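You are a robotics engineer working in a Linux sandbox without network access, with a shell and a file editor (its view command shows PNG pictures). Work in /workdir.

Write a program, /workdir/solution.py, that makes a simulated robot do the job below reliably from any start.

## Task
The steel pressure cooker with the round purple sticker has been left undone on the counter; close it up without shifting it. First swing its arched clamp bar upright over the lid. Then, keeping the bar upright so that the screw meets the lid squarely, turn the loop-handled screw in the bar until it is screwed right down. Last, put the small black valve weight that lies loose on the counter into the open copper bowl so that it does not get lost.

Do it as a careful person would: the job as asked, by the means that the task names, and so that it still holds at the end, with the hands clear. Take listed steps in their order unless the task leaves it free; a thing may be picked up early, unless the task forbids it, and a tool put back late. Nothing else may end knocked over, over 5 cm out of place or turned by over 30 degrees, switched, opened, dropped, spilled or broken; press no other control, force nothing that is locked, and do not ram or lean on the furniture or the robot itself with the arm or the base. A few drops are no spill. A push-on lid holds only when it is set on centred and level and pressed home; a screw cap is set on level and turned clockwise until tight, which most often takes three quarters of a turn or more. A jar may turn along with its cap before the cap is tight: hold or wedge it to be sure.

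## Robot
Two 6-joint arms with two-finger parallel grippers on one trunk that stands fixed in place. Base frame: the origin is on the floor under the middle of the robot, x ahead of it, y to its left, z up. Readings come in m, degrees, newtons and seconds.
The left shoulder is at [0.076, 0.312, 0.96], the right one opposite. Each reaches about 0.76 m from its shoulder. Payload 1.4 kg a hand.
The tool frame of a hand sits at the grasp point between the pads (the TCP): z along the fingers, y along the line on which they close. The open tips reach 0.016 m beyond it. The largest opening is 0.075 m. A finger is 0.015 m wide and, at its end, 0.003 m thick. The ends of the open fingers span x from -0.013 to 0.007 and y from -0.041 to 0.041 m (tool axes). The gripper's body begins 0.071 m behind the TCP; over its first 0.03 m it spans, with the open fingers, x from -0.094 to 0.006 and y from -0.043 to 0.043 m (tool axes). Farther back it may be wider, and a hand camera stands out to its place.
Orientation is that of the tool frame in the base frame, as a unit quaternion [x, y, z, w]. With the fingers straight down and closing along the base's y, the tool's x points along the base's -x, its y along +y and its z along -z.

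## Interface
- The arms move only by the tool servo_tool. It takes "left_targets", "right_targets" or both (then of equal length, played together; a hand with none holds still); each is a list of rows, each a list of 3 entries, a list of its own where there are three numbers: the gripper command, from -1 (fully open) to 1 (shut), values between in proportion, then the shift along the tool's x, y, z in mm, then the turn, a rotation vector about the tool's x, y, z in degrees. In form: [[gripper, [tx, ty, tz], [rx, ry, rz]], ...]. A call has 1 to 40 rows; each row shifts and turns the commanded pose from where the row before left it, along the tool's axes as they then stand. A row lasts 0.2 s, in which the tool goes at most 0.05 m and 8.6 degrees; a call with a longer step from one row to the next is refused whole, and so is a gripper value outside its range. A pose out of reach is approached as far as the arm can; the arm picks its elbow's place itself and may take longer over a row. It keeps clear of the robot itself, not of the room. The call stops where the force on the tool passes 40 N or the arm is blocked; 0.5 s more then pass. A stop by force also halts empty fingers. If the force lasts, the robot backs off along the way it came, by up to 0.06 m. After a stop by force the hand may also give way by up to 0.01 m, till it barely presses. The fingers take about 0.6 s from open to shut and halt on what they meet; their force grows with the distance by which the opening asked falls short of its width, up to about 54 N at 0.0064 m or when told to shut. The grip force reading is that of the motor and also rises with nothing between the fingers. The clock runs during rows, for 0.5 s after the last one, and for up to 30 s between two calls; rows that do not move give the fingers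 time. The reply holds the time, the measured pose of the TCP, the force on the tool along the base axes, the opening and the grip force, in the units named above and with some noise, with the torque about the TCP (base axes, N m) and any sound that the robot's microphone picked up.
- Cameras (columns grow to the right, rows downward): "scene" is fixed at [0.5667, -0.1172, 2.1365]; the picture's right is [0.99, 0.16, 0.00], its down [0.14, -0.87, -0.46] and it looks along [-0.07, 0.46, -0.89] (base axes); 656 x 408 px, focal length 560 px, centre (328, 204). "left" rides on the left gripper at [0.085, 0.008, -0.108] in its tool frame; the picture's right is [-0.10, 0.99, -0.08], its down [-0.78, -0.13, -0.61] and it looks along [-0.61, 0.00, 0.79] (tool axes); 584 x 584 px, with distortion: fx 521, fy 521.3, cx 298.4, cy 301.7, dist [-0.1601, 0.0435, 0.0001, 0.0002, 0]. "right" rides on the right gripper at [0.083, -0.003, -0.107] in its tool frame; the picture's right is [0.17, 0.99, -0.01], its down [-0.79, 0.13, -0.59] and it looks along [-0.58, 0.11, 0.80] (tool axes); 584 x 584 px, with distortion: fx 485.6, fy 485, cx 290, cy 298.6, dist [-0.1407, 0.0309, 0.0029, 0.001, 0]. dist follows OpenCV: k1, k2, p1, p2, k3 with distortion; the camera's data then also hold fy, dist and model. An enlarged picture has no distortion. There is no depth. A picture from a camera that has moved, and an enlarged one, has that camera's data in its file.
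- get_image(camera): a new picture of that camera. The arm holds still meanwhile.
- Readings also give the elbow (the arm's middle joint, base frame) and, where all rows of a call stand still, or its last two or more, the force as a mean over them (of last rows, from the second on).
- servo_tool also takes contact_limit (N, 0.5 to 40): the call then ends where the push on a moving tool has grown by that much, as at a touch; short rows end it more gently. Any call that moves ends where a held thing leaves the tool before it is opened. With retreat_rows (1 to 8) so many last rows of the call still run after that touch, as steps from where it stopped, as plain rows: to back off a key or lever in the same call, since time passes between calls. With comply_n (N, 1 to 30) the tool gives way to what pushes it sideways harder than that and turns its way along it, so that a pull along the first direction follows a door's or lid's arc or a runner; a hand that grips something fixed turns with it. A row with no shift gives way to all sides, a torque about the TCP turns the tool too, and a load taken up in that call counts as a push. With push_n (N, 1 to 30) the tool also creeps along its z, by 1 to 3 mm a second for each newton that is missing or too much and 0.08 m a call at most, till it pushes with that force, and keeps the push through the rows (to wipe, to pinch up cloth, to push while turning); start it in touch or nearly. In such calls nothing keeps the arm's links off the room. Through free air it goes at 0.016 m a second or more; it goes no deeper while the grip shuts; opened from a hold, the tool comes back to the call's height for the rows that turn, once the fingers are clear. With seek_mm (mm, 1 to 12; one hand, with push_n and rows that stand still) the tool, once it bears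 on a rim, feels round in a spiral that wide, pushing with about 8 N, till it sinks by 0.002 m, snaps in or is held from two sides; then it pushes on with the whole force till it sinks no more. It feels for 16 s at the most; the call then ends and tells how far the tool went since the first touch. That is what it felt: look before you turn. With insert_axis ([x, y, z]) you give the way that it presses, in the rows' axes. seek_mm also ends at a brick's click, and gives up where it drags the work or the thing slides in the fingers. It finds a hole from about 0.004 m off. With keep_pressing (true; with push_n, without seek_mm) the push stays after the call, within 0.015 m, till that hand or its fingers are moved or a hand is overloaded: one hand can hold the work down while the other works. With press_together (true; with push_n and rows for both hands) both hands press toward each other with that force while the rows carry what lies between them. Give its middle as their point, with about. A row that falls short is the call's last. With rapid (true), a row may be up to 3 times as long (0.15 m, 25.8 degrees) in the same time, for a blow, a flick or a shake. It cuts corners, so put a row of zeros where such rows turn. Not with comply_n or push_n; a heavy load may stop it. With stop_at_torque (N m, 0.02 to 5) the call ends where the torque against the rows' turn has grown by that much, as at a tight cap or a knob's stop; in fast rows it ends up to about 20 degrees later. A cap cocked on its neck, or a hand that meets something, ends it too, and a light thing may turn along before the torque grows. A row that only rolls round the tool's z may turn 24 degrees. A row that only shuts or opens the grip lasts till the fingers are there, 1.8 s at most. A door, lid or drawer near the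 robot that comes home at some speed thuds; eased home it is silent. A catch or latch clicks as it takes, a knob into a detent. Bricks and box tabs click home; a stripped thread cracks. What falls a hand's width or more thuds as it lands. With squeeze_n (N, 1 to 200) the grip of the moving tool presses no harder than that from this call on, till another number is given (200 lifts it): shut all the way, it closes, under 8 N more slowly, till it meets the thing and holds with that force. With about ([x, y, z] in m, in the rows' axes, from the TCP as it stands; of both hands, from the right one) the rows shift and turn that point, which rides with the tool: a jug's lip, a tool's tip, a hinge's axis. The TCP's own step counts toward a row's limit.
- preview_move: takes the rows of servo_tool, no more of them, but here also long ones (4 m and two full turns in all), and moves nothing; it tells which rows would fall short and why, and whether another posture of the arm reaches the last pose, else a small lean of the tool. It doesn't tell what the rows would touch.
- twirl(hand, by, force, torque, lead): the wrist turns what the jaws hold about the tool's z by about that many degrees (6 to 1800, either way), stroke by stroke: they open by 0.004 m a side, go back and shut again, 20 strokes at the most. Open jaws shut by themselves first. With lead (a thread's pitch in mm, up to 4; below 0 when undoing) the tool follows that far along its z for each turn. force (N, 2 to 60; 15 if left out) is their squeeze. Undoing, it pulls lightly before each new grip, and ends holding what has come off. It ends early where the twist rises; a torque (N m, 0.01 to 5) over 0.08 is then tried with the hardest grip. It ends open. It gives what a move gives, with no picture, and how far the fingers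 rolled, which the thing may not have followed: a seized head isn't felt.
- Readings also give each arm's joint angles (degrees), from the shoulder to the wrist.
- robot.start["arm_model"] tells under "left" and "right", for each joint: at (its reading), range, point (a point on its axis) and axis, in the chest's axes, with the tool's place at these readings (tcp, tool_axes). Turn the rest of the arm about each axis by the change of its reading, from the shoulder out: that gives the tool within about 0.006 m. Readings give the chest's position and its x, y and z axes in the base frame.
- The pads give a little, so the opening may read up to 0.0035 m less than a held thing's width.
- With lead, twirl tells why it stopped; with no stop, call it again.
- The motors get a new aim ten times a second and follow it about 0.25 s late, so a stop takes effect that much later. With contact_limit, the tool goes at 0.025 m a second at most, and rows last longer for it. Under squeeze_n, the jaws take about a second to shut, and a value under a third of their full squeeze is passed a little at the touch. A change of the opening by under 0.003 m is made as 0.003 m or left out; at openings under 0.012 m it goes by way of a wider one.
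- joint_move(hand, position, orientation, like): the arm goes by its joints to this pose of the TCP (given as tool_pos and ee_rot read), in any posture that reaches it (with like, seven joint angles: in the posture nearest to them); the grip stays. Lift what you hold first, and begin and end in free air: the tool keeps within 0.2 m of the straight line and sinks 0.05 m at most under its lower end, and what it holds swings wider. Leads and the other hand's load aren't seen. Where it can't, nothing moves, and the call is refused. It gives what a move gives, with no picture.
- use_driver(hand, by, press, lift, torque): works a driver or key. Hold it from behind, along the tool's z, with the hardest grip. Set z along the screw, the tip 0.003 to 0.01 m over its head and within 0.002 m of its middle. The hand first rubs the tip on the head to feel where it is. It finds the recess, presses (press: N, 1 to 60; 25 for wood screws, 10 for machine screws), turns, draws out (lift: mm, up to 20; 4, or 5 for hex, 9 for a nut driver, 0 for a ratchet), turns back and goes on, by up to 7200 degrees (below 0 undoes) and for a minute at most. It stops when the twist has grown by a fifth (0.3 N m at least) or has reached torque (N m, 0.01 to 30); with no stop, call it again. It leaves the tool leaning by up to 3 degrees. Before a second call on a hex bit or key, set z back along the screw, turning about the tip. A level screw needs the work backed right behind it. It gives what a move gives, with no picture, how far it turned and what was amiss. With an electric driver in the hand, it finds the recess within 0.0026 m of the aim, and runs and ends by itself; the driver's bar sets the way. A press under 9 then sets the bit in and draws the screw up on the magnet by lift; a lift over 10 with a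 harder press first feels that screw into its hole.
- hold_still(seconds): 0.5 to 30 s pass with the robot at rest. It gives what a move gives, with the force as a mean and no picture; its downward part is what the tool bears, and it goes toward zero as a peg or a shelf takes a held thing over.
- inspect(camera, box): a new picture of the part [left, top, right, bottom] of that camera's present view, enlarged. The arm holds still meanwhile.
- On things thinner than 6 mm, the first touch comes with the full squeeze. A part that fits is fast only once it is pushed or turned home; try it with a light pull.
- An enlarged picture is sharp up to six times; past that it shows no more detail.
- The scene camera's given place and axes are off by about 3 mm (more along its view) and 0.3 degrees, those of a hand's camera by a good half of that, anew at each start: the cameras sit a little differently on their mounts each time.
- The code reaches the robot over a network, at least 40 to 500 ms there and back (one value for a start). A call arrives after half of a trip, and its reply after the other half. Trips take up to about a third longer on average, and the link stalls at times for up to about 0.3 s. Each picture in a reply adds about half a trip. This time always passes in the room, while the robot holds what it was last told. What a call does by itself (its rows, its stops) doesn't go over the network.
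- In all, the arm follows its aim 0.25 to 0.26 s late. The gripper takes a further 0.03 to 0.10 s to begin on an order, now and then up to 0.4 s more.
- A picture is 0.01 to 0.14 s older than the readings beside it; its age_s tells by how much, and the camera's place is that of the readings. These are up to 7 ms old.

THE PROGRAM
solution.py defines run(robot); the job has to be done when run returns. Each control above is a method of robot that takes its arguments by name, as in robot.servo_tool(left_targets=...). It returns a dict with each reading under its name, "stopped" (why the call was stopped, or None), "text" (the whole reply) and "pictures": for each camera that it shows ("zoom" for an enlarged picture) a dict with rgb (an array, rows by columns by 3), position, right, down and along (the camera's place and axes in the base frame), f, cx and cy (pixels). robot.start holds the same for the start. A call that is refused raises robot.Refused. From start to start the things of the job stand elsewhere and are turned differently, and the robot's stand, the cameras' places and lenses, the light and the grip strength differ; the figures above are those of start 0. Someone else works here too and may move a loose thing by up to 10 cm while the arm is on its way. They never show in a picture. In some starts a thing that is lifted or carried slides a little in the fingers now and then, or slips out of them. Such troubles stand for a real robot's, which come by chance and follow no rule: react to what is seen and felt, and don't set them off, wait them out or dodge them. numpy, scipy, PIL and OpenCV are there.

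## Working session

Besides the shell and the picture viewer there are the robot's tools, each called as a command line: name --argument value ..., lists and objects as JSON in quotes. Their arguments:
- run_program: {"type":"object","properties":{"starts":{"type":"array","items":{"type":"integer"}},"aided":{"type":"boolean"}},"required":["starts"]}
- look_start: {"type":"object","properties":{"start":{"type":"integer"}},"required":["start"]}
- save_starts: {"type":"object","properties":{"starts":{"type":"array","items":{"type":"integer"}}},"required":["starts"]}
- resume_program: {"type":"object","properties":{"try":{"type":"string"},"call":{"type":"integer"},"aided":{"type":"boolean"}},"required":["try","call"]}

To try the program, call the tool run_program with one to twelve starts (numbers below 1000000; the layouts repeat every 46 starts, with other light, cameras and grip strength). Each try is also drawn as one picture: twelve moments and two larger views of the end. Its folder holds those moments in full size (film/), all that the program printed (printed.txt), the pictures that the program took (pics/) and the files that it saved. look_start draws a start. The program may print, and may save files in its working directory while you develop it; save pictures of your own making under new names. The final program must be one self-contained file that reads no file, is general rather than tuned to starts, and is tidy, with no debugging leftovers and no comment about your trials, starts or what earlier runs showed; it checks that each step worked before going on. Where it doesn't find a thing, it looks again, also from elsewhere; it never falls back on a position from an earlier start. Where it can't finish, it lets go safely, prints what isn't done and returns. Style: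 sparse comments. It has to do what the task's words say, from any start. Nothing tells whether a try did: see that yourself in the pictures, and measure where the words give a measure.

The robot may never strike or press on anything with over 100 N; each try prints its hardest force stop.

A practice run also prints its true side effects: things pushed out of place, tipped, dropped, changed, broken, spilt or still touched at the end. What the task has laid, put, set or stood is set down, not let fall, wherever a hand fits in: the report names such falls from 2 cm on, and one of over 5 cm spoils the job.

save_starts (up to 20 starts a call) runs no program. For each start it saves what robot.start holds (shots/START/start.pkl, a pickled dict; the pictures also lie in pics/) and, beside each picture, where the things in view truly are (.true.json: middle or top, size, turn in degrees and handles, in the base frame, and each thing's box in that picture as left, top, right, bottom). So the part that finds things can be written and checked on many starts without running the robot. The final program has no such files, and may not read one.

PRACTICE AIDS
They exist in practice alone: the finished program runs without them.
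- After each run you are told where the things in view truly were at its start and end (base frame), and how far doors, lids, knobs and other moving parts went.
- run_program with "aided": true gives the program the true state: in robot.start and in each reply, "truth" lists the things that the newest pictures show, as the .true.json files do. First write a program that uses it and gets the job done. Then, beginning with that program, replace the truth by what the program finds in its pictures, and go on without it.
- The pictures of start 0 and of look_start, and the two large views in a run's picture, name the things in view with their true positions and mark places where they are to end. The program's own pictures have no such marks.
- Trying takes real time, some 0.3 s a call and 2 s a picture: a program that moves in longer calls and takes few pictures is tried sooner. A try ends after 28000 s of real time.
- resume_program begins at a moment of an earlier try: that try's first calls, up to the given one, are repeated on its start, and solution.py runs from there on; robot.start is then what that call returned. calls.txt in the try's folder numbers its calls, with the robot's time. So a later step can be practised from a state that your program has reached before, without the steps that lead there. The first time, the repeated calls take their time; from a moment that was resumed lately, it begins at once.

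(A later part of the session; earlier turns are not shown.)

```bash
cd /workdir/dev; cat src/d_model.py src/f_plan.py
```

```text
# ---------------------------------------------------------------- the cooker's shape
# Lengths are in m at scale 1, from the middle of the hinge, with the screw right down.

BAR = [(0, 0.1136, 0.012, 0.0106), (0.02, 0.1091, 0.0111, 0.0096), (0.04, 0.1002, 0.0093, 0.0084),
       (0.06, 0.0888, 0.0075, 0.0065), (0.082, 0.0728, 0.0061, 0.0052)]
STRAP = [(0.0862, -0.012, 0.0017, 0.0078), (0.0867, 0.081, 0.0017, 0.0078)]
LOOP = [(0.009, 0.1436), (0.0184, 0.1435), (0.032, 0.146), (0.0406, 0.1531), (0.0406, 0.161), (0.0356, 0.1689),
        (0.0248, 0.173), (0.012, 0.1721), (0, 0.1717)]
ROD_RADIUS, LID_RADIUS, LID_HEIGHT, CUP_RADIUS, CUP_HEIGHT = 0.0045, 0.0619, 0.0521, 0.0109, 0.0713
LOOP_HEIGHT, BOSS_HEIGHT, HINGE_HEIGHT, COUNTER_HEIGHT = 0.158, 0.144, 0.0924, 0.9
BOWL_WALL = resample([(-0.048, 0.043), (-0.034, 0.0515), (-0.018, 0.0545), (-0.004, 0.056)], 0.002)
CROWN_HEIGHT, BARE_SPINDLE, THREAD_PITCH, SHUT_ANGLE = 0.124, 0.0156, 0.00496, 8


def mirrored(rods):
    return np.r_[rods, rods * [1, -1, 1, 1, 1, 1, -1, 1]]


YOKE_RODS = mirrored(np.r_[rod(BAR)[1:], rod(STRAP, 0.006)])
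SCREW_RODS = mirrored(rod([(y, z, ROD_RADIUS, ROD_RADIUS) for y, z in LOOP], 0.0028))


class Cooker(NamedTuple):
    """The bar tilts toward yaw; the loop is turned anticlockwise from the bar and lifted by the thread."""
    x: float
    y: float
    rise: float
    scale: float
    yaw: float
    tilt: float
    loop: float
    lift: float

    @property
    def hinge(self):
        return np.array([self.x, self.y, self.counter + HINGE_HEIGHT * self.scale])

    @property
    def counter(self):
        return COUNTER_HEIGHT * self.scale + self.rise

    @property
    def middle(self):
        return self.point(0.13, self.tilt)

    def frame(self, tilt):
        return turn(UP, self.yaw) @ turn(Y, tilt)

    def point(self, height, tilt=0):
        return self.hinge + self.scale * height * self.frame(tilt)[:, 2]

    @property
    def unscrewed(self):
        return 360 * self.lift / THREAD_PITCH

    @property
    def seat(self):
        """The loop's angle once the screw is down."""
        return self.loop - self.unscrewed

    @property
    def seats(self):
        """The seats that go with the loop's angle, half a turn apart, the nearest first."""
        return [SHUT_ANGLE + 180 * (int((self.loop + 22 - SHUT_ANGLE) // 180) - more) for more in range(9)]

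    def seated_at(self, seat):
        return self._replace(lift=(self.loop - seat) * THREAD_PITCH / 360)

    def facing(self, yaw):
        """An upright bar looks the same from both sides."""
        if self.tilt < 3 and abs(wrap(self.yaw - yaw)) > 90:
            return self._replace(yaw=self.yaw + 180, tilt=-self.tilt)
        return self

    def pot_clearance(self, points):
        local = (points - self.hinge) / self.scale
        radius, height = length(local[:, :2]), local[:, 2]
        return self.scale * np.maximum(radius - np.interp(height, [0, 0.04], [0.08, 0.064]),
                                       height - np.interp(radius, [0.04, 0.064], [0.085, 0.055])).min()

    def clearance(self, points):
        local = (points - self.hinge) @ self.frame(self.tilt) / self.scale
        loop = (SCREW_RODS[::3, :3] + self.lift * UP) @ turn(UP, -self.loop)
        return min(self.pot_clearance(points), cdist(local, np.r_[YOKE_RODS[::2, :3], loop]).min() - 0.01)

    def lid_outline(self, eye):
        rim, tangents, _ = ring(self.point(LID_HEIGHT), LID_RADIUS * self.scale, 70)
        facing = np.sum(unit(eye - rim) * (UP + 0.5 * np.cross(tangents, UP)), axis=1) > 0
        return joined((rim, tangents, facing), ring(self.point(CUP_HEIGHT), CUP_RADIUS * self.scale, 14))

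    def yoke_outline(self, eye):
        heights = np.r_[np.linspace(0.127, 0.136 + self.lift, 9), np.linspace(0.083, 0.097, 5)]
        spindle = np.array([(0, 0, z, ROD_RADIUS, ROD_RADIUS, 0, 0, 1) for z in heights])
        return rod_outline(np.r_[spindle, YOKE_RODS], self.hinge, self.frame(self.tilt), self.scale, eye)

    def outline(self, eye):
        frame = self.frame(self.tilt) @ turn(UP, self.loop)
        return joined(rod_outline(SCREW_RODS, self.point(self.lift, self.tilt), frame, self.scale, eye),
                      self.yoke_outline(eye), self.lid_outline(eye))


class Lid(Cooker):
    outline = Cooker.lid_outline


class Yoke(Cooker):
    outline = Cooker.yoke_outline


class Fingertips(NamedTuple):
    pose: tuple
    gap: float

    def outline(self, eye):
        local = np.array([point for point in finger_points(self.gap) if point[2] > -0.022])
        points = self.pose[0] + local @ self.pose[1].T
        hull = ConvexHull((points - eye)[:, :2] / (points - eye)[:, 2:]).vertices
        rows = resample(np.c_[points, local[:, 2]][np.r_[hull, hull[0]]], 0.001)
        return rows[:, :3], unit(np.gradient(rows[:, :3], axis=0)), rows[:, 3] > -0.015


def through_disc(points, eye, middle, radius):
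    crossing = points + (eye - points) * ((middle[2] - points[:, 2]) / (eye[2] - points[:, 2]))[:, None]
    return length(crossing - middle) < radius


class Weight(NamedTuple):
    """A stem with a wider head; it leans toward yaw when it has fallen over."""
    x: float
    y: float
    floor: float
    scale: float
    yaw: float = 0.0
    lean: float = 0.0

    @property
    def middle(self):
        return np.array([self.x, self.y, self.floor + 0.0095 * self.scale])

    @property
    def frame(self):
        return turn(UP, self.yaw) @ turn(Y, self.lean)

    @property
    def head(self):
        return self.middle + 0.0065 * self.scale * self.frame[:, 2]

    def moved_to(self, place):
        return self._replace(x=place[0], y=place[1])

    def outline(self, eye):
        eye, parts = (eye - self.middle) @ self.frame / self.scale, []
        for height, radius, slope in ((0.0095, 0.0088, 0.3), (0.0035, 0.0105, 0.3), (-0.0095, 0.0077, 0)):
            points, tangents, _ = ring(height * UP, radius, 32)
            on_flank = np.sum((eye - points) * (np.cross(tangents, UP) + slope * UP), axis=1) > 0
            parts.append((points, tangents, on_flank | ((eye[2] > height) == (height > 0.009))))
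        aside = 0.0077 * unit(np.cross(UP, eye))
        stem = np.array([height * UP + sign * aside for height in np.linspace(-0.0085, 0.0015, 7) for sign in (1, -1)])
        points, tangents, facing = joined(*parts, (stem, np.tile(UP, (14, 1)), np.ones(14, bool)))
        hidden = (points[:, 2] < 0.003) & (eye[2] > 0.004) & through_disc(points, eye, 0.0035 * UP, 0.0105)
        return self.middle + self.scale * points @ self.frame.T, tangents @ self.frame.T, facing & ~hidden


class Bowl(NamedTuple):
    """The rim is a little oval, by stretch along x and by shear along the diagonal."""
    x: float
    y: float
    floor: float
    scale: float
    stretch: float = 0.0
    shear: float = 0.0

    @property
    def middle(self):
        return np.array([self.x, self.y, self.floor + 0.049 * self.scale])

    def headroom(self, points, margin):
        """How far these points may sink before they come within margin of the bowl or the counter."""
        radii = self.scale * np.array([0.039, 0.048, 0.055, 0.06, 0.061]) + margin * np.array([-1, -1, -1, 1, 1])
        heights = self.scale * np.interp(length((points - self.middle)[:, :2]), radii, [0.002, 0.016, 0.05, 0.05, 0])
        return (points[:, 2] - self.floor - heights - margin).min()

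    def wall_outline(self, eye, side):
        depths, radii = self.scale * BOWL_WALL.T
        view = eye - self.middle
        cosine = (radii + np.gradient(radii, depths) * (view[2] - depths)) / length(view[:2])
        around = bearing(view) + side * np.degrees(np.arccos(cosine.clip(-1, 1)))
        points = self.middle + depths[:, None] * UP + radii[:, None] * heading(around)
        return points, unit(np.gradient(points, axis=0)), abs(cosine) < 0.9

    def outline(self, eye):
        rim, tangents, _ = ring(self.middle, 0.058 * self.scale, 90)
        near = np.sum((eye - rim) * (rim - self.middle), axis=1) > 0
        base, along, _ = ring(self.middle - 0.047 * self.scale * UP, 0.0415 * self.scale, 60)
        above = eye[2] > self.middle[2]
        inside = above & through_disc(base, eye, self.middle, 0.054 * self.scale)
        points, tangents, facing = joined((rim, tangents, near | above), self.wall_outline(eye, 1),
                                          self.wall_outline(eye, -1), (base, along, inside))
        oval = np.array([[self.stretch, self.shear, 0], [self.shear, -self.stretch, 0], [0, 0, 0]])
        return points + (points - self.middle) @ oval, tangents, facing


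# ---------------------------------------------------------------- planning

STAND_OFF, SINK = 0.085, 0.005
PUSH_GAP = 0.006
PUSH_RADIUS = 0.029
STROKE_END = 140
WEDGE = turn(Y, 15)


def plan_rise(arm, cooker):
    """Postures that fold the arm up, first swinging aside where the hand would brush the cooker."""
    def postures(aside):
        first, second = (arm.posture + [aside, -up, 0, 0, 0, 0] for up in (2, 20))
        return np.array([first, second, [second[0], *FOLDED]])

    def cost(aside):
        hands = (pos + hand_points(arm.gap) @ axes.T
                 for pos, axes in joint_route(arm.side, [arm.posture, *postures(aside)]))
        return sum(shortfall(cooker.clearance(hand), 0.03, 0.01) for hand in hands)

    return postures(min((0, 7, -7), key=cost) if cooker else 0)


def swing_pose(cooker, height, tilt, way, slant):
    """The fingers hold the screw at this height, coming from the given way, slant degrees off its axis."""
    axes = cooker.frame(tilt) @ attitude(way, 90 - slant)
    return cooker.point(height, tilt) - 0.007 * axes[:, 2], axes


def approach(pose):
    return [pose, backed_off(pose, STAND_OFF)]


def swing_options(side, cooker, usable):
    """Holds on the boss (in the loop's plane) and on the spindle (across it), cheapest first."""
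    straight = bearing(cooker.hinge - arm_root(side)) - cooker.yaw
    options = []
    for on_boss in (True, False):
        height = BOSS_HEIGHT + cooker.lift - (0 if on_boss else 0.021)
        ways = cooker.loop + np.array([0, 180]) + (90 if on_boss else 0)
        slants = range(-30, 91, 10) if on_boss else range(60, 101, 10)
        starts = [s for s in product(ways, range(-36, 37, 12), slants)
                  if usable(approach(swing_pose(cooker, height, cooker.tilt, s[0] + s[1], s[2])))]
        ends = [e for e in product(range(-45, 46, 5), range(60, 111, 3))
                if usable([swing_pose(cooker, height, 0, straight + e[0], e[1])])]
        for (way, skew, slant), (yaw, last_slant) in product(starts, ends):
            twist, slip = wrap(straight + yaw - way - skew), last_slant - slant
            cost = abs(twist) + 0.5 * abs(slip) + 0.02 * yaw**2
            if on_boss and skew + twist < 30:
                cost += 0.1 * skew**2
            elif not on_boss and abs(skew + twist) < 40:
                cost += 0.02 * (skew**2 + (skew + twist)**2 + (slant - 90)**2)
            else:
                continue
            options.append((cost, height, way + skew, twist, slant, slip))
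    return sorted(options)


def plan_swing(arm, cooker):
    """The cost of the best hold, the opening that it needs, and the hand's pose for each tilt of the bar."""
    for spare, margin, room, penalty in ((0.018, 10, 0.022, 0), (0.01, 7, 0.014, 20), (0.003, 4, 0.007, 50),
                                         (-0.015, 2, 0.007, 100)):
        def usable(poses):
            bodies = (pos + BODY @ axes.T for pos, axes in poses)
            return arm.reaches(poses, spare, margin) and all(
                min(cooker.pot_clearance(body), body[:, 2].min() - cooker.counter) > room for body in bodies)

        for cost, height, way, twist, slant, slip in swing_options(arm.side, cooker, usable)[:600]:
            def pose_at(seen, tilt):
                done = 1 - tilt / cooker.tilt
                return swing_pose(seen, height, tilt, way + done * twist, slant + done * slip)

            if usable([pose_at(cooker, tilt) for tilt in np.linspace(0, cooker.tilt, 12)]):
                return cost + penalty, 0.07 if height > BOSS_HEIGHT + cooker.lift - 0.01 else 0.028, pose_at
    return np.inf, None, None


def stroke_point(angle, radius):
    """The fingertip's place (ahead, left) on its clockwise way round the screw; 0 degrees is nearest the robot."""
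    if angle < -20:
        return np.array([np.interp(angle, [-60, -20], [-0.015, -0.94 * radius]),
                         radius * (1.3 * np.radians(angle + 20) - 0.34)])
    return radius * heading(180 - angle)[:2]


def push_pose(cooker, axes, point):
    ahead = turn(UP, bearing(axes @ WEDGE[:, 2]))
    return cooker.point(LOOP_HEIGHT + cooker.lift) + ahead[:, :2] @ point - axes @ TIP, axes


def plan_push(arm, cooker):
    """Tool axes whose pushes on the loop press the bar against its stop, with their cost."""
    points = [stroke_point(angle, PUSH_RADIUS * cooker.scale) for angle in (STROKE_END, 90, -70)]
    upright = cooker._replace(tilt=0)

    def axes_for(skew, pitch, roll):
        return attitude(cooker.yaw + 180 - skew, pitch, roll) @ WEDGE.T

    def cost(skew, pitch, roll):
        poses = [push_pose(cooker, axes_for(skew, pitch, roll), point) for point in points]
        room = min(upright.clearance(pos - cooker.lift * UP + BODY @ axes.T) for pos, axes in poses)
        return (max(arm.strain(pose) for pose in poses) + shortfall(room, 0.02, 0.005)
                + ((skew - 38) / 15)**2 + ((pitch - 8) / 12)**2 + ((roll + 60) / 20)**2)

    value, best = cheapest(cost, range(-30, 51, 20), (-12, 0, 12), (-60, -80))
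    return value, axes_for(*best)


HOLD = np.array([0, 0, 0.008])
PICK_GAP, RELEASE_GAP = 0.044, 0.032
HIGHEST_FALL = 0.039
COST_LIMIT = 700


def crowding(cooker, side, pose, gap):
    room = min(cooker.clearance(pose[0] + hand_points(gap)[::2] @ pose[1].T),
               cooker.clearance(arm_points(side, pose)) - 0.035)
    return shortfall(room, 0.028, 0.004) + shortfall(room, 0.008, 0.0005)


def plan_release(arm, bowl, cooker):
    """The pose that holds the weight lowest in the bowl, with its cost."""
    points = np.r_[hand_points(RELEASE_GAP) - HOLD, BALL * 0.009]
    straight = bearing(bowl.middle - arm_root(arm.side))

    def pose_for(yaw, pitch, roll, offset):
        axes, spot = attitude(straight + yaw, pitch, roll), bowl.middle + offset * bowl.scale * heading(straight)
        return spot - bowl.headroom(spot + points @ axes.T, 0.002) * UP - axes @ HOLD, axes

    def cost(yaw, pitch, roll, offset):
        pos, axes = pose = pose_for(yaw, pitch, roll, offset)
        fall = (pos + axes @ HOLD)[2] - bowl.floor - 0.013
        return (arm.strain(pose) + crowding(cooker, arm.side, pose, RELEASE_GAP)
                + (fall / 0.006)**2 + shortfall(HIGHEST_FALL - fall, 0, 0.0005)
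                + (offset / 0.024)**6 + (roll / 10)**2 + (yaw / 40)**2 + ((pitch - 60) / 40)**2)

    value, best = cheapest(cost, (0, -25, 25), range(10, 71, 6), (0, -35, 35), (-0.025, 0))
    return value, pose_for(*best)


def poised(pose, height):
    """Above the pose, with the fingers a little more level so that they reach as far."""
    across = unit(np.cross(pose[1][:, 2], UP))
    return pose[0] + height * UP, turn(across, min(250 * height, 5)) @ pose[1]


def low_pose(axes, spot, point, gap, bowl):
    """The pose that brings a point of the hand as near down to the spot as there is room, and the height left."""
    room = min(bowl.headroom(spot + (finger_points(gap) - point) @ axes.T, 0),
               bowl.headroom(spot + (BODY - point) @ axes.T, 0.007), 0)
    return (spot - room * UP - axes @ point, axes), -room


def hover(pose, part=1.0):
    return raised(backed_off(pose, 0.065 * part), 0.008 * part)


def plan_pick(arm, weight, bowl, cooker, release):
    """The pose that pinches the weight, as level and as like the pose of release as may be, with its cost."""
    spot = 0.6 * weight.middle + 0.4 * weight.head
    straight = bearing(spot - arm_root(arm.side))

    def pose_for(yaw, pitch, roll):
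        return low_pose(attitude(straight + yaw, pitch, roll), spot, HOLD, 0.036, bowl)

    def cost(yaw, pitch, roll):
        pose, high = pose_for(yaw, pitch, roll)
        slope = abs(pose[1][2, 1])
        return (max(arm.strain(p) + crowding(cooker, arm.side, p, PICK_GAP) for p in (pose, hover(pose)))
                + (high / 0.002)**2 + (high / 0.005)**8 + (slope / 0.25)**2 + (slope / 0.45)**10 + (yaw / 40)**2
                + length(pose[1][2] - release[1][2])**2)

    value, best = cheapest(cost, (0, -15, 15, -40, 40), range(30, 91, 10), range(-45, 46, 15))
    return value, pose_for(*best)[0]


def plan_pull(arm, weight, bowl, cooker):
    """Where the shut fingers hook over a weight that is too far off to pinch, and where they draw it to."""
    away = (weight.middle - arm_root(arm.side))[:2]
    reaches = 0.02, 0.02 - np.clip(length(away) - 0.64, 0.04, 0.1)

    def poses_for(yaw, pitch, roll):
        axes, ahead = attitude(bearing(away) + yaw, pitch, roll), heading(bearing(away) + yaw)
        flank = TIP - [0.006, 0.007 * axes[2, 1], 0]
        return zip(*(low_pose(axes, weight.middle + reach * ahead, flank, 0, bowl) for reach in reaches))

    def cost(yaw, pitch, roll):
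        poses, highs = poses_for(yaw, pitch, roll)
        return (max(arm.strain(p) + crowding(cooker, arm.side, p, 0) for p in (*poses, raised(poses[0], 0.03)))
                + (max(highs) / 0.0015)**2 + (max(highs) / 0.004)**8
                + ((pitch - 30) / 10)**2 + ((abs(roll) - 90) / 25)**2 + (yaw / 20)**2 + 12)

    value, best = cheapest(cost, (0, -20, 20), range(16, 41, 6), (-90, -50, 50, 90))
    return value, next(poses_for(*best))
```

```bash
cd /workdir/dev; cat src/a_geom.py src/b_arm.py
```

```text
"""Close the pressure cooker and put its valve weight into the copper bowl."""
from collections import Counter
from contextlib import suppress
from itertools import product
from typing import NamedTuple

import cv2
import numpy as np
from scipy.ndimage import gaussian_filter1d
from scipy.optimize import minimize
from scipy.spatial import ConvexHull
from scipy.spatial.distance import cdist
from scipy.spatial.transform import Rotation

X, Y, UP = np.eye(3)
SIDES = {"left": 1, "right": -1}


class Failed(Exception):
    pass


# ---------------------------------------------------------------- geometry

def unit(v):
    v = np.asarray(v, float)
    return v / np.maximum(np.linalg.norm(v, axis=-1, keepdims=True), 1e-12)


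def length(v):
    return np.linalg.norm(v, axis=-1)


def turn(axis, degrees):
    return cv2.Rodrigues(axis * np.radians(degrees))[0]


def heading(degrees):
    a = np.radians(degrees)
    return np.stack([np.cos(a), np.sin(a), np.zeros_like(a)], -1)


def bearing(v):
    return np.degrees(np.arctan2(v[1], v[0]))


def wrap(angle, period=360):
    return (angle + period / 2) % period - period / 2


def attitude(yaw, pitch, roll=0):
    """Tool axes for fingers that point along yaw and dip by pitch."""
    return turn(UP, yaw) @ turn(Y, 90 + pitch) @ turn(UP, roll)


def backed_off(pose, distance):
    return pose[0] - distance * pose[1][:, 2], pose[1]


def raised(pose, height):
    return pose[0] + height * UP, pose[1]


def between(start, end, step, angle):
    """Poses on the straight way from start to end."""
    shift, spin = end[0] - start[0], Rotation.from_matrix(start[1].T @ end[1]).as_rotvec(degrees=True)
    count = int(np.ceil(max(length(shift) / step, length(spin) / angle, 1)))
    return [(start[0] + part * shift, start[1] @ turn(spin, part)) for part in np.arange(1, count + 1) / count]


def resample(points, spacing):
    points = np.asarray(points, float)
    run = np.r_[0, np.cumsum(length(np.diff(points[:, :3], axis=0)))]
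    at = np.linspace(0, run[-1], max(2, int(run[-1] / spacing) + 1))
    return np.column_stack([np.interp(at, run, column) for column in points.T])


def shortfall(value, wanted, tolerated):
    return (max(0, wanted - value) / tolerated)**2


def cheapest(cost, *ranges):
    """The lowest cost on a grid, polished by a local search, and where it lies."""
    steps = np.diag([values[1] - values[0] for values in ranges]) / 2
    results = [minimize(lambda x: cost(*x), start, method="Nelder-Mead",
                        options=dict(initial_simplex=np.r_[[start], start + steps], maxfev=200))
               for start in sorted(product(*ranges), key=lambda x: cost(*x))[:3]]
    best = min(results, key=lambda result: result.fun)
    return best.fun, best.x


# ---------------------------------------------------------------- arms

JOINT_LOW = np.array([-148, -88, 2, -88, 2, -118])
JOINT_HIGH = np.array([173, 118, 175, 88, 178, 118])
UPPER_ARM, FOREARM, WRIST_LINK, ELBOW_CRANK = 0.264, 0.2522, 0.074, 13.76
WRIST_TO_TCP = np.array([0.044, 0, 0.1663])
TIP = np.array([0.001, 0, 0.016])
MAX_GAP = 0.075
FOLDED = [-45, 110, 50, 90, 0]
NO_ERROR = np.zeros(6)
ERROR_SPREAD = np.array([0.009, 0.009, 0.009, 2.2, 2.2, 2.2])


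def arm_root(side):
    return np.array([0.06, 0.3 * SIDES[side], 0.96])


def solve_arm(side, pos, axes):
    """Joint angles for a tool pose, and the reach that is left over."""
    sign = SIDES[side]
    wrist = pos - axes @ WRIST_TO_TCP - arm_root(side)
    swing = bearing(wrist)
    ahead, across, fingers = heading(swing), heading(swing + 90), axes[:, 2]
    dip = np.arctan2(fingers @ ahead, fingers[2]) % (2 * np.pi)
    yaw = np.degrees(np.arcsin(np.clip(fingers @ across, -1, 1)))
    unrolled = ahead * np.cos(dip) - UP * np.sin(dip)
    roll = np.degrees(np.arctan2(-unrolled @ axes[:, 1], unrolled @ axes[:, 0]))
    out = wrist @ ahead - 0.02 - WRIST_LINK * np.sin(dip)
    high = wrist[2] - WRIST_LINK * np.cos(dip)
    span = np.hypot(out, high)
    bend = np.arccos(np.clip((span**2 - UPPER_ARM**2 - FOREARM**2) / (2 * UPPER_ARM * FOREARM), -1, 0.99))
    shoulder = np.degrees(np.arctan2(out, high)
                          - np.arctan2(FOREARM * np.sin(bend), UPPER_ARM + FOREARM * np.cos(bend)))
    elbow = np.degrees(bend) + ELBOW_CRANK
    joints = [-sign * swing, shoulder, elbow, np.degrees(dip) - shoulder - elbow, 90 + sign * yaw, -sign * roll]
    return np.array(joints), UPPER_ARM + FOREARM - span


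def place_arm(side, joints):
    """The tool pose at these joint angles, and the arm's corners from the shoulder to the wrist."""
    sign = SIDES[side]
    plane, dip = turn(UP, -sign * joints[0]), sum(joints[1:4])
    links = (UPPER_ARM, joints[1]), (FOREARM, joints[1] + joints[2] - ELBOW_CRANK), (WRIST_LINK, dip)
    corners = arm_root(side) + np.cumsum([0.02 * X] + [size * turn(Y, a)[:, 2] for size, a in links], 0) @ plane.T
    axes = plane @ turn(Y, dip) @ turn(X, sign * (90 - joints[4])) @ turn(UP, -sign * joints[5])
    return (corners[-1] + axes @ WRIST_TO_TCP, axes), corners


def nearest_pose(side, pos, axes):
    for _ in range(4):
        (reached, axes), _ = place_arm(side, np.clip(solve_arm(side, pos, axes)[0], JOINT_LOW, JOINT_HIGH))
    return reached, axes


def joint_route(side, postures):
    return [place_arm(side, joints)[0] for start, end in zip(postures, postures[1:])
            for joints in np.linspace(start, end, int(np.abs(end - start).max() / 4) + 2)[1:]]


def arm_points(side, pose):
    return resample(place_arm(side, solve_arm(side, *pose)[0])[1], 0.03)


FINGER = np.vstack([resample(edge, 0.005) for edge in (
    [(0.006, 0, 0.016), (0.007, 0, -0.07)],
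    [(0.006, 0.003, 0.016), (0.007, 0.008, 0), (0.007, 0.017, -0.03), (0.007, 0.036, -0.066)],
    [(-0.004, 0, 0.016), (-0.04, 0, -0.04), (-0.09, 0, -0.064)],
    [(-0.004, 0.003, 0.016), (-0.04, 0.015, -0.04), (-0.09, 0.015, -0.064)])])
PALM = np.array(list(product(np.linspace(-0.094, 0.006, 6), np.linspace(-0.045, 0.045, 6), (-0.071, -0.1))))
BARREL = np.array([(-0.044, 0, z) + 0.032 * heading(a) for a in range(0, 360, 45) for z in (-0.13, -0.165, -0.2)])
CUBE = np.array(list(product((-1, 0, 1), repeat=3)))
CAMERA = np.r_[0.012 * CUBE @ turn(Y, 38) + (0.093, 0, -0.118), resample([(0, 0, -0.12), (0.08, 0, -0.12)], 0.015)]
BODY, BALL = np.vstack([PALM, BARREL, CAMERA]), unit(CUBE)


def finger_points(gap):
    finger = FINGER + Y * gap / 2
    return np.r_[finger, finger * (1, -1, 1)]


def hand_points(gap):
    return np.r_[finger_points(gap), BODY]


def hand_parts(pose, gap):
    """The fingers and the hand's body, each as a convex cloud of points."""
    return [pose[0] + part @ pose[1].T for part in (*np.split(finger_points(gap), 2), PALM, BARREL)]


class Arm:
    """One arm. Its readings are off by error (a shift and a turn), and its soft joints trail their aim by lead."""

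    def __init__(self, robot, side):
        self.robot, self.side = robot, side
        self.read(robot.start)
        self.aim, self.grip = self.reading, -1.0
        self.error, self.sure_error, self.doubt, self.lead = NO_ERROR, NO_ERROR, 1.0, np.zeros(3)

    def read(self, reply):
        self.reading = (np.array(reply[f"{self.side}_tool_pos"]),
                        Rotation.from_quat(reply[f"{self.side}_ee_rot"]).as_matrix())
        self.gap, self.joints = reply[f"{self.side}_finger_gap"], list(reply[f"{self.side}_joint angles"])

    def truly(self, pose):
        return pose[0] + self.error[:3], turn(self.error[3:], 1) @ pose[1]

    def as_read(self, pose):
        return pose[0] - self.error[:3], turn(self.error[3:], -1) @ pose[1]

    @property
    def pose(self):
        return self.truly(self.reading)

    @property
    def posture(self):
        return solve_arm(self.side, *self.aim)[0]

    @property
    def holding(self):
        return self.grip == 1 and self.gap > 0.003

    def slack(self, pose):
        """The reach that is left over in this pose, and the least angle that a joint has to the end of its range."""
        joints, left_over = solve_arm(self.side, *self.as_read(pose))
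        return left_over, np.minimum(joints - JOINT_LOW, JOINT_HIGH - joints).min()

    def reaches(self, poses, spare, margin):
        return all(left_over >= spare and angle >= margin for left_over, angle in map(self.slack, poses))

    def strain(self, pose):
        left_over, angle = self.slack(pose)
        return shortfall(left_over, 0.025, 0.012) + shortfall(left_over, 0.005, 0.002) + shortfall(angle, 10, 2)

    def anchor(self):
        """Rows are steps from an aim that the robot doesn't tell; a move by the joints sets that aim."""
        pos, axes = self.aim
        with suppress(self.robot.Refused):
            self.read(self.robot.joint_move(hand=self.side, position=pos.tolist(), like=self.joints,
                                            orientation=Rotation.from_matrix(axes).as_quat().tolist()))

    def send(self, rows, **options):
        """Tells whether the rows were run to their end."""
        reply = self.robot.servo_tool(**{f"{self.side}_targets": rows}, **options)
        self.read(reply)
        if not reply["stopped"] and "out of reach" not in reply["text"]:
            return True
        self.aim = self.reading
        if reply["stopped"]:
            self.lead = np.zeros(3)
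            raise Failed(reply["stopped"])
        return False

    def follow(self, poses, step=0.035):
        goals = [(pos + self.lead, axes) for pos, axes in map(self.as_read, poses)]
        while goals:
            aims = [self.aim]
            for goal in goals:
                for pose in between(aims[-1], goal, step, 7):
                    aims += between(aims[-1], nearest_pose(self.side, *pose), 0.045, 8)
            rows = [[self.grip, ((end[0] - start[0]) @ start[1] * 1000).tolist(),
                     Rotation.from_matrix(start[1].T @ end[1]).as_rotvec(degrees=True).tolist()]
                    for start, end in zip(aims, aims[1:])]
            self.aim = aims[-1]
            if all(self.send(rows[first:first + 40]) for first in range(0, len(rows), 40)):
                return
            del goals[:1 + np.argmin([length(pos - self.reading[0]) for pos, _ in goals])]

    def take(self, *postures):
        self.lead, self.doubt = np.zeros(3), 1.0
        self.follow(map(self.truly, joint_route(self.side, np.array([self.posture, *postures]))))

    def track(self, poses, step=0.006):
        for pose in poses:
            self.follow([pose], step)
            self.lead = np.clip(0.2 * self.lead + 0.8 * (self.aim[0] - self.reading[0]), -0.014, 0.014)

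    def settle(self, pose, step=0.008):
        for _ in range(4):
            self.track([pose], step)
            if length(self.pose[0] - pose[0]) < 0.0025:
                break

    def jaws(self, gap, squeeze=200):
        self.grip = float(1 - 2 * gap / MAX_GAP)
        for _ in range(3):
            with suppress(Failed):
                self.send([[self.grip, [0, 0, 0], [0, 0, 0]]] * 2, squeeze_n=squeeze)
                return
```

```bash
cd /workdir/dev; cat src/c_view.py src/e_find.py
```

```text
# ---------------------------------------------------------------- pictures

EDGE_LEVEL = 0.035


class View:
    """A pinhole picture with its edges."""

    def __init__(self, rgb, eye, axes, focal, centre):
        self.rgb, self.eye, self.axes, self.focal, self.centre, self.mount = rgb, eye, axes, focal, centre, None
        tones = cv2.GaussianBlur(np.log(rgb.astype(np.float32) + 25), (0, 0), 0.9)
        tones = tones @ np.float32([[0.33, 1, 0.5], [0.33, 0, -1], [0.33, -1, 0.5]])
        slope = (cv2.Sobel(tones, -1, 1, 0) + 1j * cv2.Sobel(tones, -1, 0, 1)) / 8
        self.edges = (slope**2).sum(-1).astype(np.complex64)
        self.clear = np.pad(np.ones(np.subtract(self.edges.shape, 6), bool), 3)

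    @classmethod
    def of(cls, picture):
        rgb, focal, centre = np.asarray(picture["rgb"], np.uint8), picture["f"], (picture["cx"], picture["cy"])
        if "dist" in picture:
            lens = lens_matrix(focal, centre)
            lens[1, 1], focal, centre = picture["fy"], 0.65 * focal, 0.7 * np.array(centre)
            maps = cv2.initUndistortRectifyMap(lens, np.array(picture["dist"], float), None, lens_matrix(focal, centre),
                                               [int(0.7 * n) for n in rgb.shape[1::-1]], cv2.CV_32FC1)
            smooth = cv2.GaussianBlur(rgb, (0, 0), 0.6)
            rgb = cv2.remap(smooth, *maps, cv2.INTER_LINEAR, borderMode=cv2.BORDER_REPLICATE)
        axes = np.column_stack([picture[key] for key in ("right", "down", "along")])
        return cls(rgb, np.array(picture["position"], float), axes, focal, centre)

    def from_above(self, middle, half_size, pixel):
        """The same picture as a camera would take it that looks straight down."""
        axes, focal = np.diag([1.0, -1, -1]), (self.eye[2] - middle[2]) / pixel
        centre = (np.array(half_size) - ((middle - self.eye) @ axes)[:2]) / pixel
        warp = lens_matrix(focal, centre) @ axes @ self.axes @ np.linalg.inv(lens_matrix(self.focal, self.centre))
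        rgb = cv2.warpPerspective(self.rgb, warp, [int(2 * h / pixel) for h in half_size],
                                  flags=cv2.INTER_CUBIC, borderMode=cv2.BORDER_REPLICATE)
        return View(rgb, self.eye, axes, focal, centre)

    def ride_on(self, tcp, error):
        self.mount = tcp, self.eye - tcp, self.axes
        self.eye, self.axes = self.place(error)

    def place(self, error):
        """The camera's true place, given the shift and turn by which the hand's readings are off."""
        if self.mount is None or error is None:
            return self.eye, self.axes
        (tcp, offset, axes), spin = self.mount, turn(error[3:], 1)
        return tcp + error[:3] + spin @ offset, spin @ axes

    def project(self, points, error=None):
        """Pixels, as column + 1j * row."""
        eye, axes = self.place(error)
        x, y, z = ((points - eye) @ axes).T
        return complex(*self.centre) + self.focal * (x + 1j * y) / np.maximum(z, 1e-3)

    def on_level(self, pixel, height):
        offset = (pixel - complex(*self.centre)) / self.focal
        ray = self.axes @ [offset.real, offset.imag, 1]
        return self.eye + ray * (height - self.eye[2]) / ray[2]

    def at(self, image, pixels):
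        return image[tuple(np.int32(np.clip(part + 0.5, 0, size - 1))
                           for part, size in zip((pixels.imag, pixels.real), self.clear.shape))]

    def hide(self, points):
        pixels, mask = self.project(points), np.zeros(self.clear.shape, np.uint8)
        cv2.fillConvexPoly(mask, cv2.convexHull(np.int32(np.clip(np.c_[pixels.real, pixels.imag], -9e3, 9e3))), 1)
        self.clear &= cv2.dilate(mask, np.ones((11, 11))) == 0
        self.edges *= self.clear

    def trace(self, model, error=None):
        """The model's outline in the picture, and its normals."""
        points, tangents, facing = model.outline(self.place(error)[0])
        pixels = self.project(points, error)
        along = self.project(points + 1e-4 * tangents, error) - pixels
        return pixels, 1j * along / (abs(along) + 1e-12), facing & self.at(self.clear, pixels)

    def contrast(self, pixels, normals, offsets):
        at = pixels[:, None] + normals[:, None] * offsets
        edges = cv2.remap(self.edges[..., None].view(np.float32), np.float32(at.real), np.float32(at.imag),
                          cv2.INTER_LINEAR).view(np.complex64)[..., 0]
        return np.maximum((edges * normals[:, None].conj()**2).real - 0.6 * abs(edges), 0) * 2.5

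    def nearby_edges(self, pixels, normals, width):
        offsets = np.linspace(-3, 3, 31) * width
        contrast = self.contrast(pixels, normals, offsets)
        middle = contrast[:, 1:-1]
        peaks = (middle >= contrast[:, :-2]) & (middle > contrast[:, 2:])
        odds = peaks * middle / (middle + EDGE_LEVEL**2) * np.exp(-0.5 * (offsets[1:-1] / width)**2)
        return odds @ offsets[1:-1] / (odds.sum(1) + 1e-9), odds.max(1)

    def directions(self, blur):
        field = self.edges / (abs(self.edges) + EDGE_LEVEL**2)
        return cv2.GaussianBlur(field[..., None].view(np.float32), (0, 0), blur).view(np.complex64)[..., 0]

    def agreement(self, field, model, error=None):
        pixels, normals, shown = self.trace(model, error)
        return (self.at(field, pixels) / normals**2).real @ shown / np.sqrt(shown.sum() + 10)

    def likeliest(self, field, models, count, differ=tuple.__ne__):
        ranked, kept = sorted(models, key=lambda model: -self.agreement(field, model)), []
        while ranked and len(kept) < count:
            kept.append(ranked[0])
            ranked = [model for model in ranked if differ(model, kept[-1])]
        return kept

    def best_shift(self, field, model, error, reach):
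        """The shift in the picture, within reach pixels, that lays the outline along the most edges."""
        pixels, normals, shown = self.trace(model, error)
        padded, size = np.pad(field, reach), 2 * reach + 1
        score = np.zeros((reach + 1, reach + 1))
        for pixel, normal in zip(np.round(pixels[shown]), normals[shown].astype(np.complex64)):
            row, column = int(pixel.imag), int(pixel.real)
            score += (padded[row:row + size:2, column:column + size:2] / normal**2).real
        row, column = np.unravel_index(score.argmax(), score.shape)
        return score.max(), complex(2 * column - reach, 2 * row - reach)

    def circles(self, radii, count):
        """The best round outlines, as (pixel, radius, roundness)."""
        field, scores = self.directions(0.5), []
        for radius in radii:
            span = np.arange(-int(radius) - 3, int(radius) + 4)
            grid = span + 1j * span[:, None]
            ring = np.exp(-(abs(grid) - radius)**2)
            ring = ring / ring.sum() * np.exp(2j * np.angle(grid))
            scores.append(cv2.filter2D(field.real, -1, ring.real) + cv2.filter2D(field.imag, -1, ring.imag))
        best, which = np.max(scores, 0), np.argmax(scores, 0)
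        rows, columns = np.nonzero(best == cv2.dilate(best, np.ones((7, 7))))
        return [(columns[i] + 1j * rows[i], radii[which[rows[i], columns[i]]], best[rows[i], columns[i]])
                for i in np.argsort(-best[rows, columns])[:count]]


def lens_matrix(focal, centre):
    return np.array([[focal, 0, centre[0]], [0, focal, centre[1]], [0, 0, 1]], float)


def box_around(picture, view, middle, radius):
    x, y, depth = (middle - view.eye) @ view.axes
    size, scale = np.shape(picture["rgb"])[1::-1], picture["f"] / max(depth, 0.05)
    half = min(radius * scale, min(size) / 2)
    centre = np.clip([picture["cx"] + x * scale, picture["cy"] + y * scale], half, np.subtract(size, half))
    return [int(edge) for edge in np.r_[centre - half, centre + half]]


def refine(model, spread, views, error=NO_ERROR, error_spread=NO_ERROR, likely_error=NO_ERROR):
    """Draw a model's outline onto the edges; the spreads tell how freely each number may change."""
    first, spread = np.r_[model, likely_error], np.r_[spread, error_spread]
    steps = np.diag(spread)[spread > 0]
    change = (np.r_[model, error] - first)[spread > 0] / spread[spread > 0]

    def split(values):
        return type(model)(*values[:-6]), values[-6:]

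    for width in (3, 2.5, 2, 2, 1.5, 1.5, 1, 1):
        values = first + change @ steps
        normal, pull = np.eye(len(steps)), -change
        for view in views:
            pixels, normals, shown = view.trace(*split(values))
            gaps, trust = view.nearby_edges(pixels, normals, width)
            slopes = np.array([((view.trace(*split(values + 0.01 * step))[0] - pixels) * normals.conj()).real * 100
                               for step in steps])
            weighted = slopes * trust * shown / (3 * width)**2
            normal, pull = normal + weighted @ slopes.T, pull + weighted @ gaps
        change = change + np.linalg.solve(normal, pull)
    return split(first + change @ steps)


def support(model, view, error=None):
    """How well the picture's edges back the model's outline, from 0 to 1."""
    pixels, normals, shown = view.trace(model, error)
    return view.nearby_edges(pixels, normals, 1.2)[1] @ shown / max(shown.sum(), 0.3 * len(shown))


def best_fit(models, spread, view, reach, keep=3):
    """The best of these guesses, each slid over the fixed camera's picture."""
    field, ranked = view.directions(1.5), []
    for model in models:
        score, shift = view.best_shift(field, model, None, reach)
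        middle = model.middle
        x, y, _ = view.on_level(view.project(middle) + shift, middle[2]) - middle
        ranked.append((score, model._replace(x=model.x + x, y=model.y + y)))
    fits = [refine(model, spread, [view])[0] for _, model in sorted(ranked)[-keep:]]
    return max(fits, key=lambda model: support(model, view))


def hand_error(model, view, likely, spread, nearer=()):
    """How far the hand's readings are off, from where its camera sees a thing whose place is known."""
    field, ray = view.directions(1.5), model.middle - view.eye
    depth = ray @ view.axes[:, 2]

    def shifted(error, pixels):
        return error - np.r_[view.axes @ [pixels.real, pixels.imag, 0] * depth / view.focal, 0, 0, 0]

    def slid(error, around, reach):
        error = shifted(error, view.project(model.middle, around) - view.project(model.middle, error))
        score, pixels = view.best_shift(field, model, error, reach)
        return score, tuple(shifted(error, pixels))

    def fitted(error, around):
        return refine(model, np.zeros(len(model)), [view], error, spread, around)[1]

    def merit(error):
        return support(model, view, error) - 0.002 * length((error - likely) / spread)**2

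    reach = int(view.focal * np.hypot(3.5 * spread[0] / max(depth, 0.1), 2.5 * np.radians(spread[3])))
    draws = np.random.default_rng(0).normal(size=(60, 6))
    ranked = sorted(slid(likely + draw * spread, likely, reach) for draw in draws)
    best = max((fitted(error, likely) for _, error in [(0, likely), *ranked[-8:]]), key=merit)
    others = [slid(best + np.r_[distance * unit(ray), 0, 0, 0], best, 6)[1] for distance in nearer]
    return max([best, *map(fitted, others, others)], key=merit)


def ring(middle, radius, count=40):
    angles = np.arange(count) * 360 / count
    return middle + radius * heading(angles), heading(angles + 90), np.ones(count, bool)


def rod(knots, spacing=0.004):
    """Points and tangents along a rod in the y-z plane; a knot is y, z and the half widths in and across that plane."""
    rows = resample(np.c_[np.zeros(len(knots)), knots], spacing)
    return np.c_[(rows[1:] + rows[:-1]) / 2, unit(np.diff(rows[:, :3], axis=0))]


def rod_outline(rods, origin, frame, scale, eye):
    middle, tangents = origin + scale * rods[:, :3] @ frame.T, rods[:, 5:] @ frame.T
    aside = np.cross(tangents, unit(middle - eye))
    facing, aside = length(aside) > 0.35, unit(aside)
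    across = (aside @ frame[:, 0])**2
    aside *= scale * np.sqrt(rods[:, 3]**2 * (1 - across) + rods[:, 4]**2 * across)[:, None]
    return np.r_[middle + aside, middle - aside], np.r_[tangents, tangents], np.r_[facing, facing]


def joined(*outlines):
    return [np.concatenate(parts) for parts in zip(*outlines)]


# ---------------------------------------------------------------- finding things

WORKPLACE, WORKPLACE_SIZE = (0.58, 0.1), (0.42, 0.95)
LID_SPREAD = Cooker(0.01, 0.01, 0, 0, 0, 0, 0, 0)
COOKER_SPREAD = Cooker(0.01, 0.01, 0, 0, 4, 4, 10, 0.002)
BOWL_SPREAD = Bowl(0.01, 0.01, 0, 0, 0.02, 0.02)
WEIGHT_SPREAD = Weight(0.005, 0.005, 0, 0, 10)
CLAMP_STATES = (70, 45, 0.013), (70, 135, 0.013), (0, SHUT_ANGLE, 0), (0, 70, 0.007), (0, 130, 0.013)


def cooker_guesses(scene, known):
    if known:
        yield known
    top = scene.from_above(np.r_[WORKPLACE, 1.04], WORKPLACE_SIZE, 0.002)
    field, lid_height, guesses = top.directions(1), COUNTER_HEIGHT + HINGE_HEIGHT + LID_HEIGHT, []
    circles = [circle for radii in np.arange(24, 38, 0.7).reshape(5, 4) for circle in top.circles(radii, 6)]
    for pixel, radius, _ in circles:
        scale = radius * top.eye[2] / (top.focal * LID_RADIUS + radius * lid_height)
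        x, y, _ = top.on_level(pixel, lid_height * scale)
        models = [Cooker(x, y, 0, scale, yaw, *state) for yaw, state in product(range(0, 360, 4), CLAMP_STATES)]
        guesses.append(best_fit(top.likeliest(field, models, 16), Cooker(0.01, 0.01, 0, 0.04, 4, 3, 20, 0), top, 4, 4))
    yield from sorted(guesses, key=lambda model: -support(model, top))[:3]


def posed(cooker, view, leeway=18):
    """The cooker as it stands in this picture, searched for part by part near its last known place."""
    lids = [Lid(*cooker)._replace(x=cooker.x + x, y=cooker.y + y) for x, y in product((-0.008, 0, 0.008), repeat=2)]
    lid, field = best_fit(lids, LID_SPREAD, view, 12, 9), view.directions(2)
    yokes = [Yoke(*lid)._replace(yaw=lid.yaw + more, tilt=tilt)
             for more in range(-leeway, leeway + 1, 2) for tilt in range(0, 72, 2)]
    yokes = view.likeliest(field, yokes, 8, lambda a, b: abs(a.yaw - b.yaw) + abs(a.tilt - b.tilt) > 7)
    models = [Cooker(*yoke)._replace(loop=yoke.loop + more) for yoke in [lid, *yokes] for more in range(-90, 90, 4)]
    models = [Cooker(*lid), *view.likeliest(field, models[:45], 1),
              *view.likeliest(field, models, 8, lambda a, b: length(np.subtract(a, b)) > 9)]

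    def merit(fit):
        return support(fit, view) - 0.003 * (abs(fit.yaw - cooker.yaw) + np.clip(abs(fit.tilt - cooker.tilt), 10, 45))

    return max((refine(model, COOKER_SPREAD, [view])[0] for model in models), key=merit)


def measured(guess, view):
    """Like posed, but the cooker's size and the screw's lift are found as well."""
    spread, growths = COOKER_SPREAD._replace(scale=0.03, lift=0.003), np.arange(-0.03, 0.031, 0.01)
    fits = [best_fit([cooker._replace(scale=cooker.scale + more) for more in growths], spread, view, 12)
            for cooker in (guess, posed(guess, view))]
    cooker = posed(max(fits, key=lambda fit: support(fit, view)), view)
    return best_fit([cooker._replace(lift=lift) for lift in np.arange(0, 0.016, 0.002)], spread, view, 0)


def seen_twice(cooker, view, close, error, spread):
    """The cooker and the hand's error that best fit both the fixed camera's view and the hand's."""
    def turned(more):
        return cooker._replace(loop=cooker.loop + more)

    field, close_field = view.directions(2), close.directions(2)
    elsewhere = max((turned(more) for more in range(-90, 90, 3) if abs(more) > 15),
                    key=lambda model: view.agreement(field, model) + close.agreement(close_field, model, error))
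    fits = [refine(model, COOKER_SPREAD._replace(lift=0), [view, close], error, spread, error)
            for model in (*map(turned, (0, 7, 15, -12)), elsewhere)]
    return max(fits, key=lambda fit: support(fit[0], view) + support(fit[0], close, fit[1]))


def spindle_lift(cooker, view, error):
    """The screw's lift, from the length of dark spindle between the bar and the loop, and how clearly that shows."""
    heights, axis = np.arange(0.11, 0.175, 0.0004), cooker.frame(cooker.tilt)[:, 2]
    aside = unit(np.cross(axis, cooker.middle - view.eye))
    strip = [view.at(view.rgb, view.project(cooker.point(heights[:, None], cooker.tilt) + offset * aside, error))
             for offset in np.linspace(-0.0025, 0.0025, 11)]
    steps = 5 * gaussian_filter1d(np.log(np.mean(strip, -1) + 15).mean(0), 1.5, order=1)
    options = [(np.sqrt(max(-steps[low], 0) * max(steps[high], 0)) - abs(steps[low + 6:high - 5]).max(),
                heights[high] - heights[low] - BARE_SPINDLE)
               for low in np.flatnonzero(abs(heights - CROWN_HEIGHT) < 0.006) for high in range(low + 34, low + 90)]
    clarity, lift = max(options)
    return lift, np.clip(clarity, 0, 0.5)


def fingertip_shift(fingers, view):
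    """The shift to where the fixed camera shows the fingertips, if they are plainly not where they should be."""
    field, tip = view.directions(1.5), fingers.pose[0] + fingers.pose[1] @ TIP
    (near, _), (far, shift) = (view.best_shift(field, fingers, None, reach) for reach in (4, 48))
    if far < max(1.7 * near, (0.44 + 0.0015 * abs(shift)) * view.trace(fingers)[2].sum(), 27):
        return np.zeros(3)
    return view.on_level(view.project(tip) + shift, tip[2]) - tip


def bowl_guesses(scene, cooker):
    level = Bowl(*WORKPLACE, cooker.counter, cooker.scale)
    top = scene.from_above(level.middle, WORKPLACE_SIZE, 0.002)
    guesses = []
    for pixel, _, _ in top.circles(cooker.scale * np.array([28, 29, 30]), 25):
        x, y, _ = top.on_level(pixel, level.middle[2])
        guesses.append(refine(level._replace(x=x, y=y), BOWL_SPREAD, [top])[0])
    return sorted(guesses, key=lambda bowl: -bowl_likeness(bowl, top))


def bowl_likeness(bowl, view):
    wall = np.vstack([ring(bowl.middle, r * bowl.scale)[0] for r in (0.02, 0.035, 0.05)])
    red, green, _ = np.log(view.at(view.rgb, view.project(wall)) + 10.0).T
    return support(bowl, view) * np.clip(np.median(red - green) / 0.4, 0, 1)


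def colours_around(view, middle, radii):
    return np.array([view.at(view.rgb, view.project(ring(middle, radius)[0])) for radius in radii], float)


def hue(colours):
    tones = np.log(colours + 15)
    return tones - tones.mean(-1, keepdims=True)


def warmth(colours):
    return np.maximum(np.float32(colours[..., 0]) - colours[..., 2], 0) + 5


def darkness(weight, view):
    """How much darker than the ground the head's flank is; glare may make its top look bright."""
    light = np.log(colours_around(view, weight.head, weight.scale * np.r_[0.007:0.0115:0.0005, 0.018]).max(-1) + 15)
    return np.median(light[-1]) - np.percentile(light[:-1].min(0), 60)


def blackness(weight, view):
    """From 0 to 1: how plainly a dark, colourless thing lies here, with wood or copper around it."""
    inside, around = (colours_around(view, weight.middle, weight.scale * np.linspace(first, first + 0.006, 7))
                      for first in (0.002, 0.016))
    cold = 1 - np.percentile(warmth(inside), 70) / np.percentile(warmth(around), 30)
    dark = 1 - (np.percentile(inside[..., 0], 15) + 5) / (np.median(around[..., 0]) + 5)
    return max(cold, 0) * np.clip(2 * dark, 0, 1)


def black_spots(top, level):
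    warm = warmth(top.rgb)
    lack = cv2.medianBlur(np.uint8(warm.clip(0, 255)), 31) / cv2.GaussianBlur(warm, (0, 0), 3.5)
    rows, columns = np.nonzero((lack == cv2.dilate(lack, np.ones((11, 11)))) & (lack > 1.25))
    spots = [level.moved_to(top.on_level(pixel, level.middle[2])) for pixel in columns + 1j * rows]
    return [(blackness(spot, top), spot) for spot in spots]


def bowl_floor(bowl, view):
    level = Weight(*bowl[:4])
    return view.from_above(level.middle, (0.08, 0.08), 0.0015), level


def newly_black(top, level, earlier_top, earlier_level):
    """Whether a black thing lies on the bowl's floor that is no mere reflection, which was there earlier too."""
    def earlier(spot):
        return blackness(spot.moved_to(spot.middle - level.middle + earlier_level.middle), earlier_top)

    return any(length(spot.middle - level.middle) < 0.045 and black - earlier(spot) > 0.18
               for black, spot in black_spots(top, level))


def weight_guesses(view, cooker):
    """Round or black spots of the weight's size with the counter's colour all around, likeliest first."""
    level = Weight(*WORKPLACE, cooker.counter, cooker.scale)
    top = view.from_above(level.head, WORKPLACE_SIZE, 0.0015)
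    spots = [(0.7 * black, spot) for black, spot in black_spots(top, level)]
    for pixel, _, roundness in top.circles(cooker.scale * np.array([5.8, 6.5, 7.2]), 150):
        spot = level.moved_to(top.on_level(pixel, level.head[2]))
        spots.append((roundness * (0.5 + np.clip(darkness(spot, top), 0, 0.5)), spot))
    wood = np.median(hue(colours_around(view, cooker.point(-HINGE_HEIGHT), (0.13, 0.15, 0.17))), (0, 1))

    def likeness(score, spot):
        ground = hue(colours_around(top, spot.head, (0.018, 0.024, 0.03)))
        return score * np.exp(-(length(ground - wood) / 0.2)**2).mean()

    kept = []
    for score, spot in sorted(((likeness(score, spot), spot) for score, spot in spots), reverse=True):
        in_reach = min(length(spot.middle - arm_root(side)) for side in SIDES) < 0.8
        if (score > 0.15 and in_reach and view.at(view.clear, view.project(spot.middle))
                and all(length(spot.middle - other.middle) > 0.015 for other in kept)):
            kept.append(spot)
    return kept


def is_weight(weight, view):
    return support(weight, view) * min(max(darkness(weight, view), blackness(weight, view)), 0.7) > 0.36


def weight_poses(weight):
    return [weight._replace(yaw=yaw, lean=lean) for yaw, lean in [(0, 0), (0, 180), *product(range(0, 360, 20), [80])]]
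```

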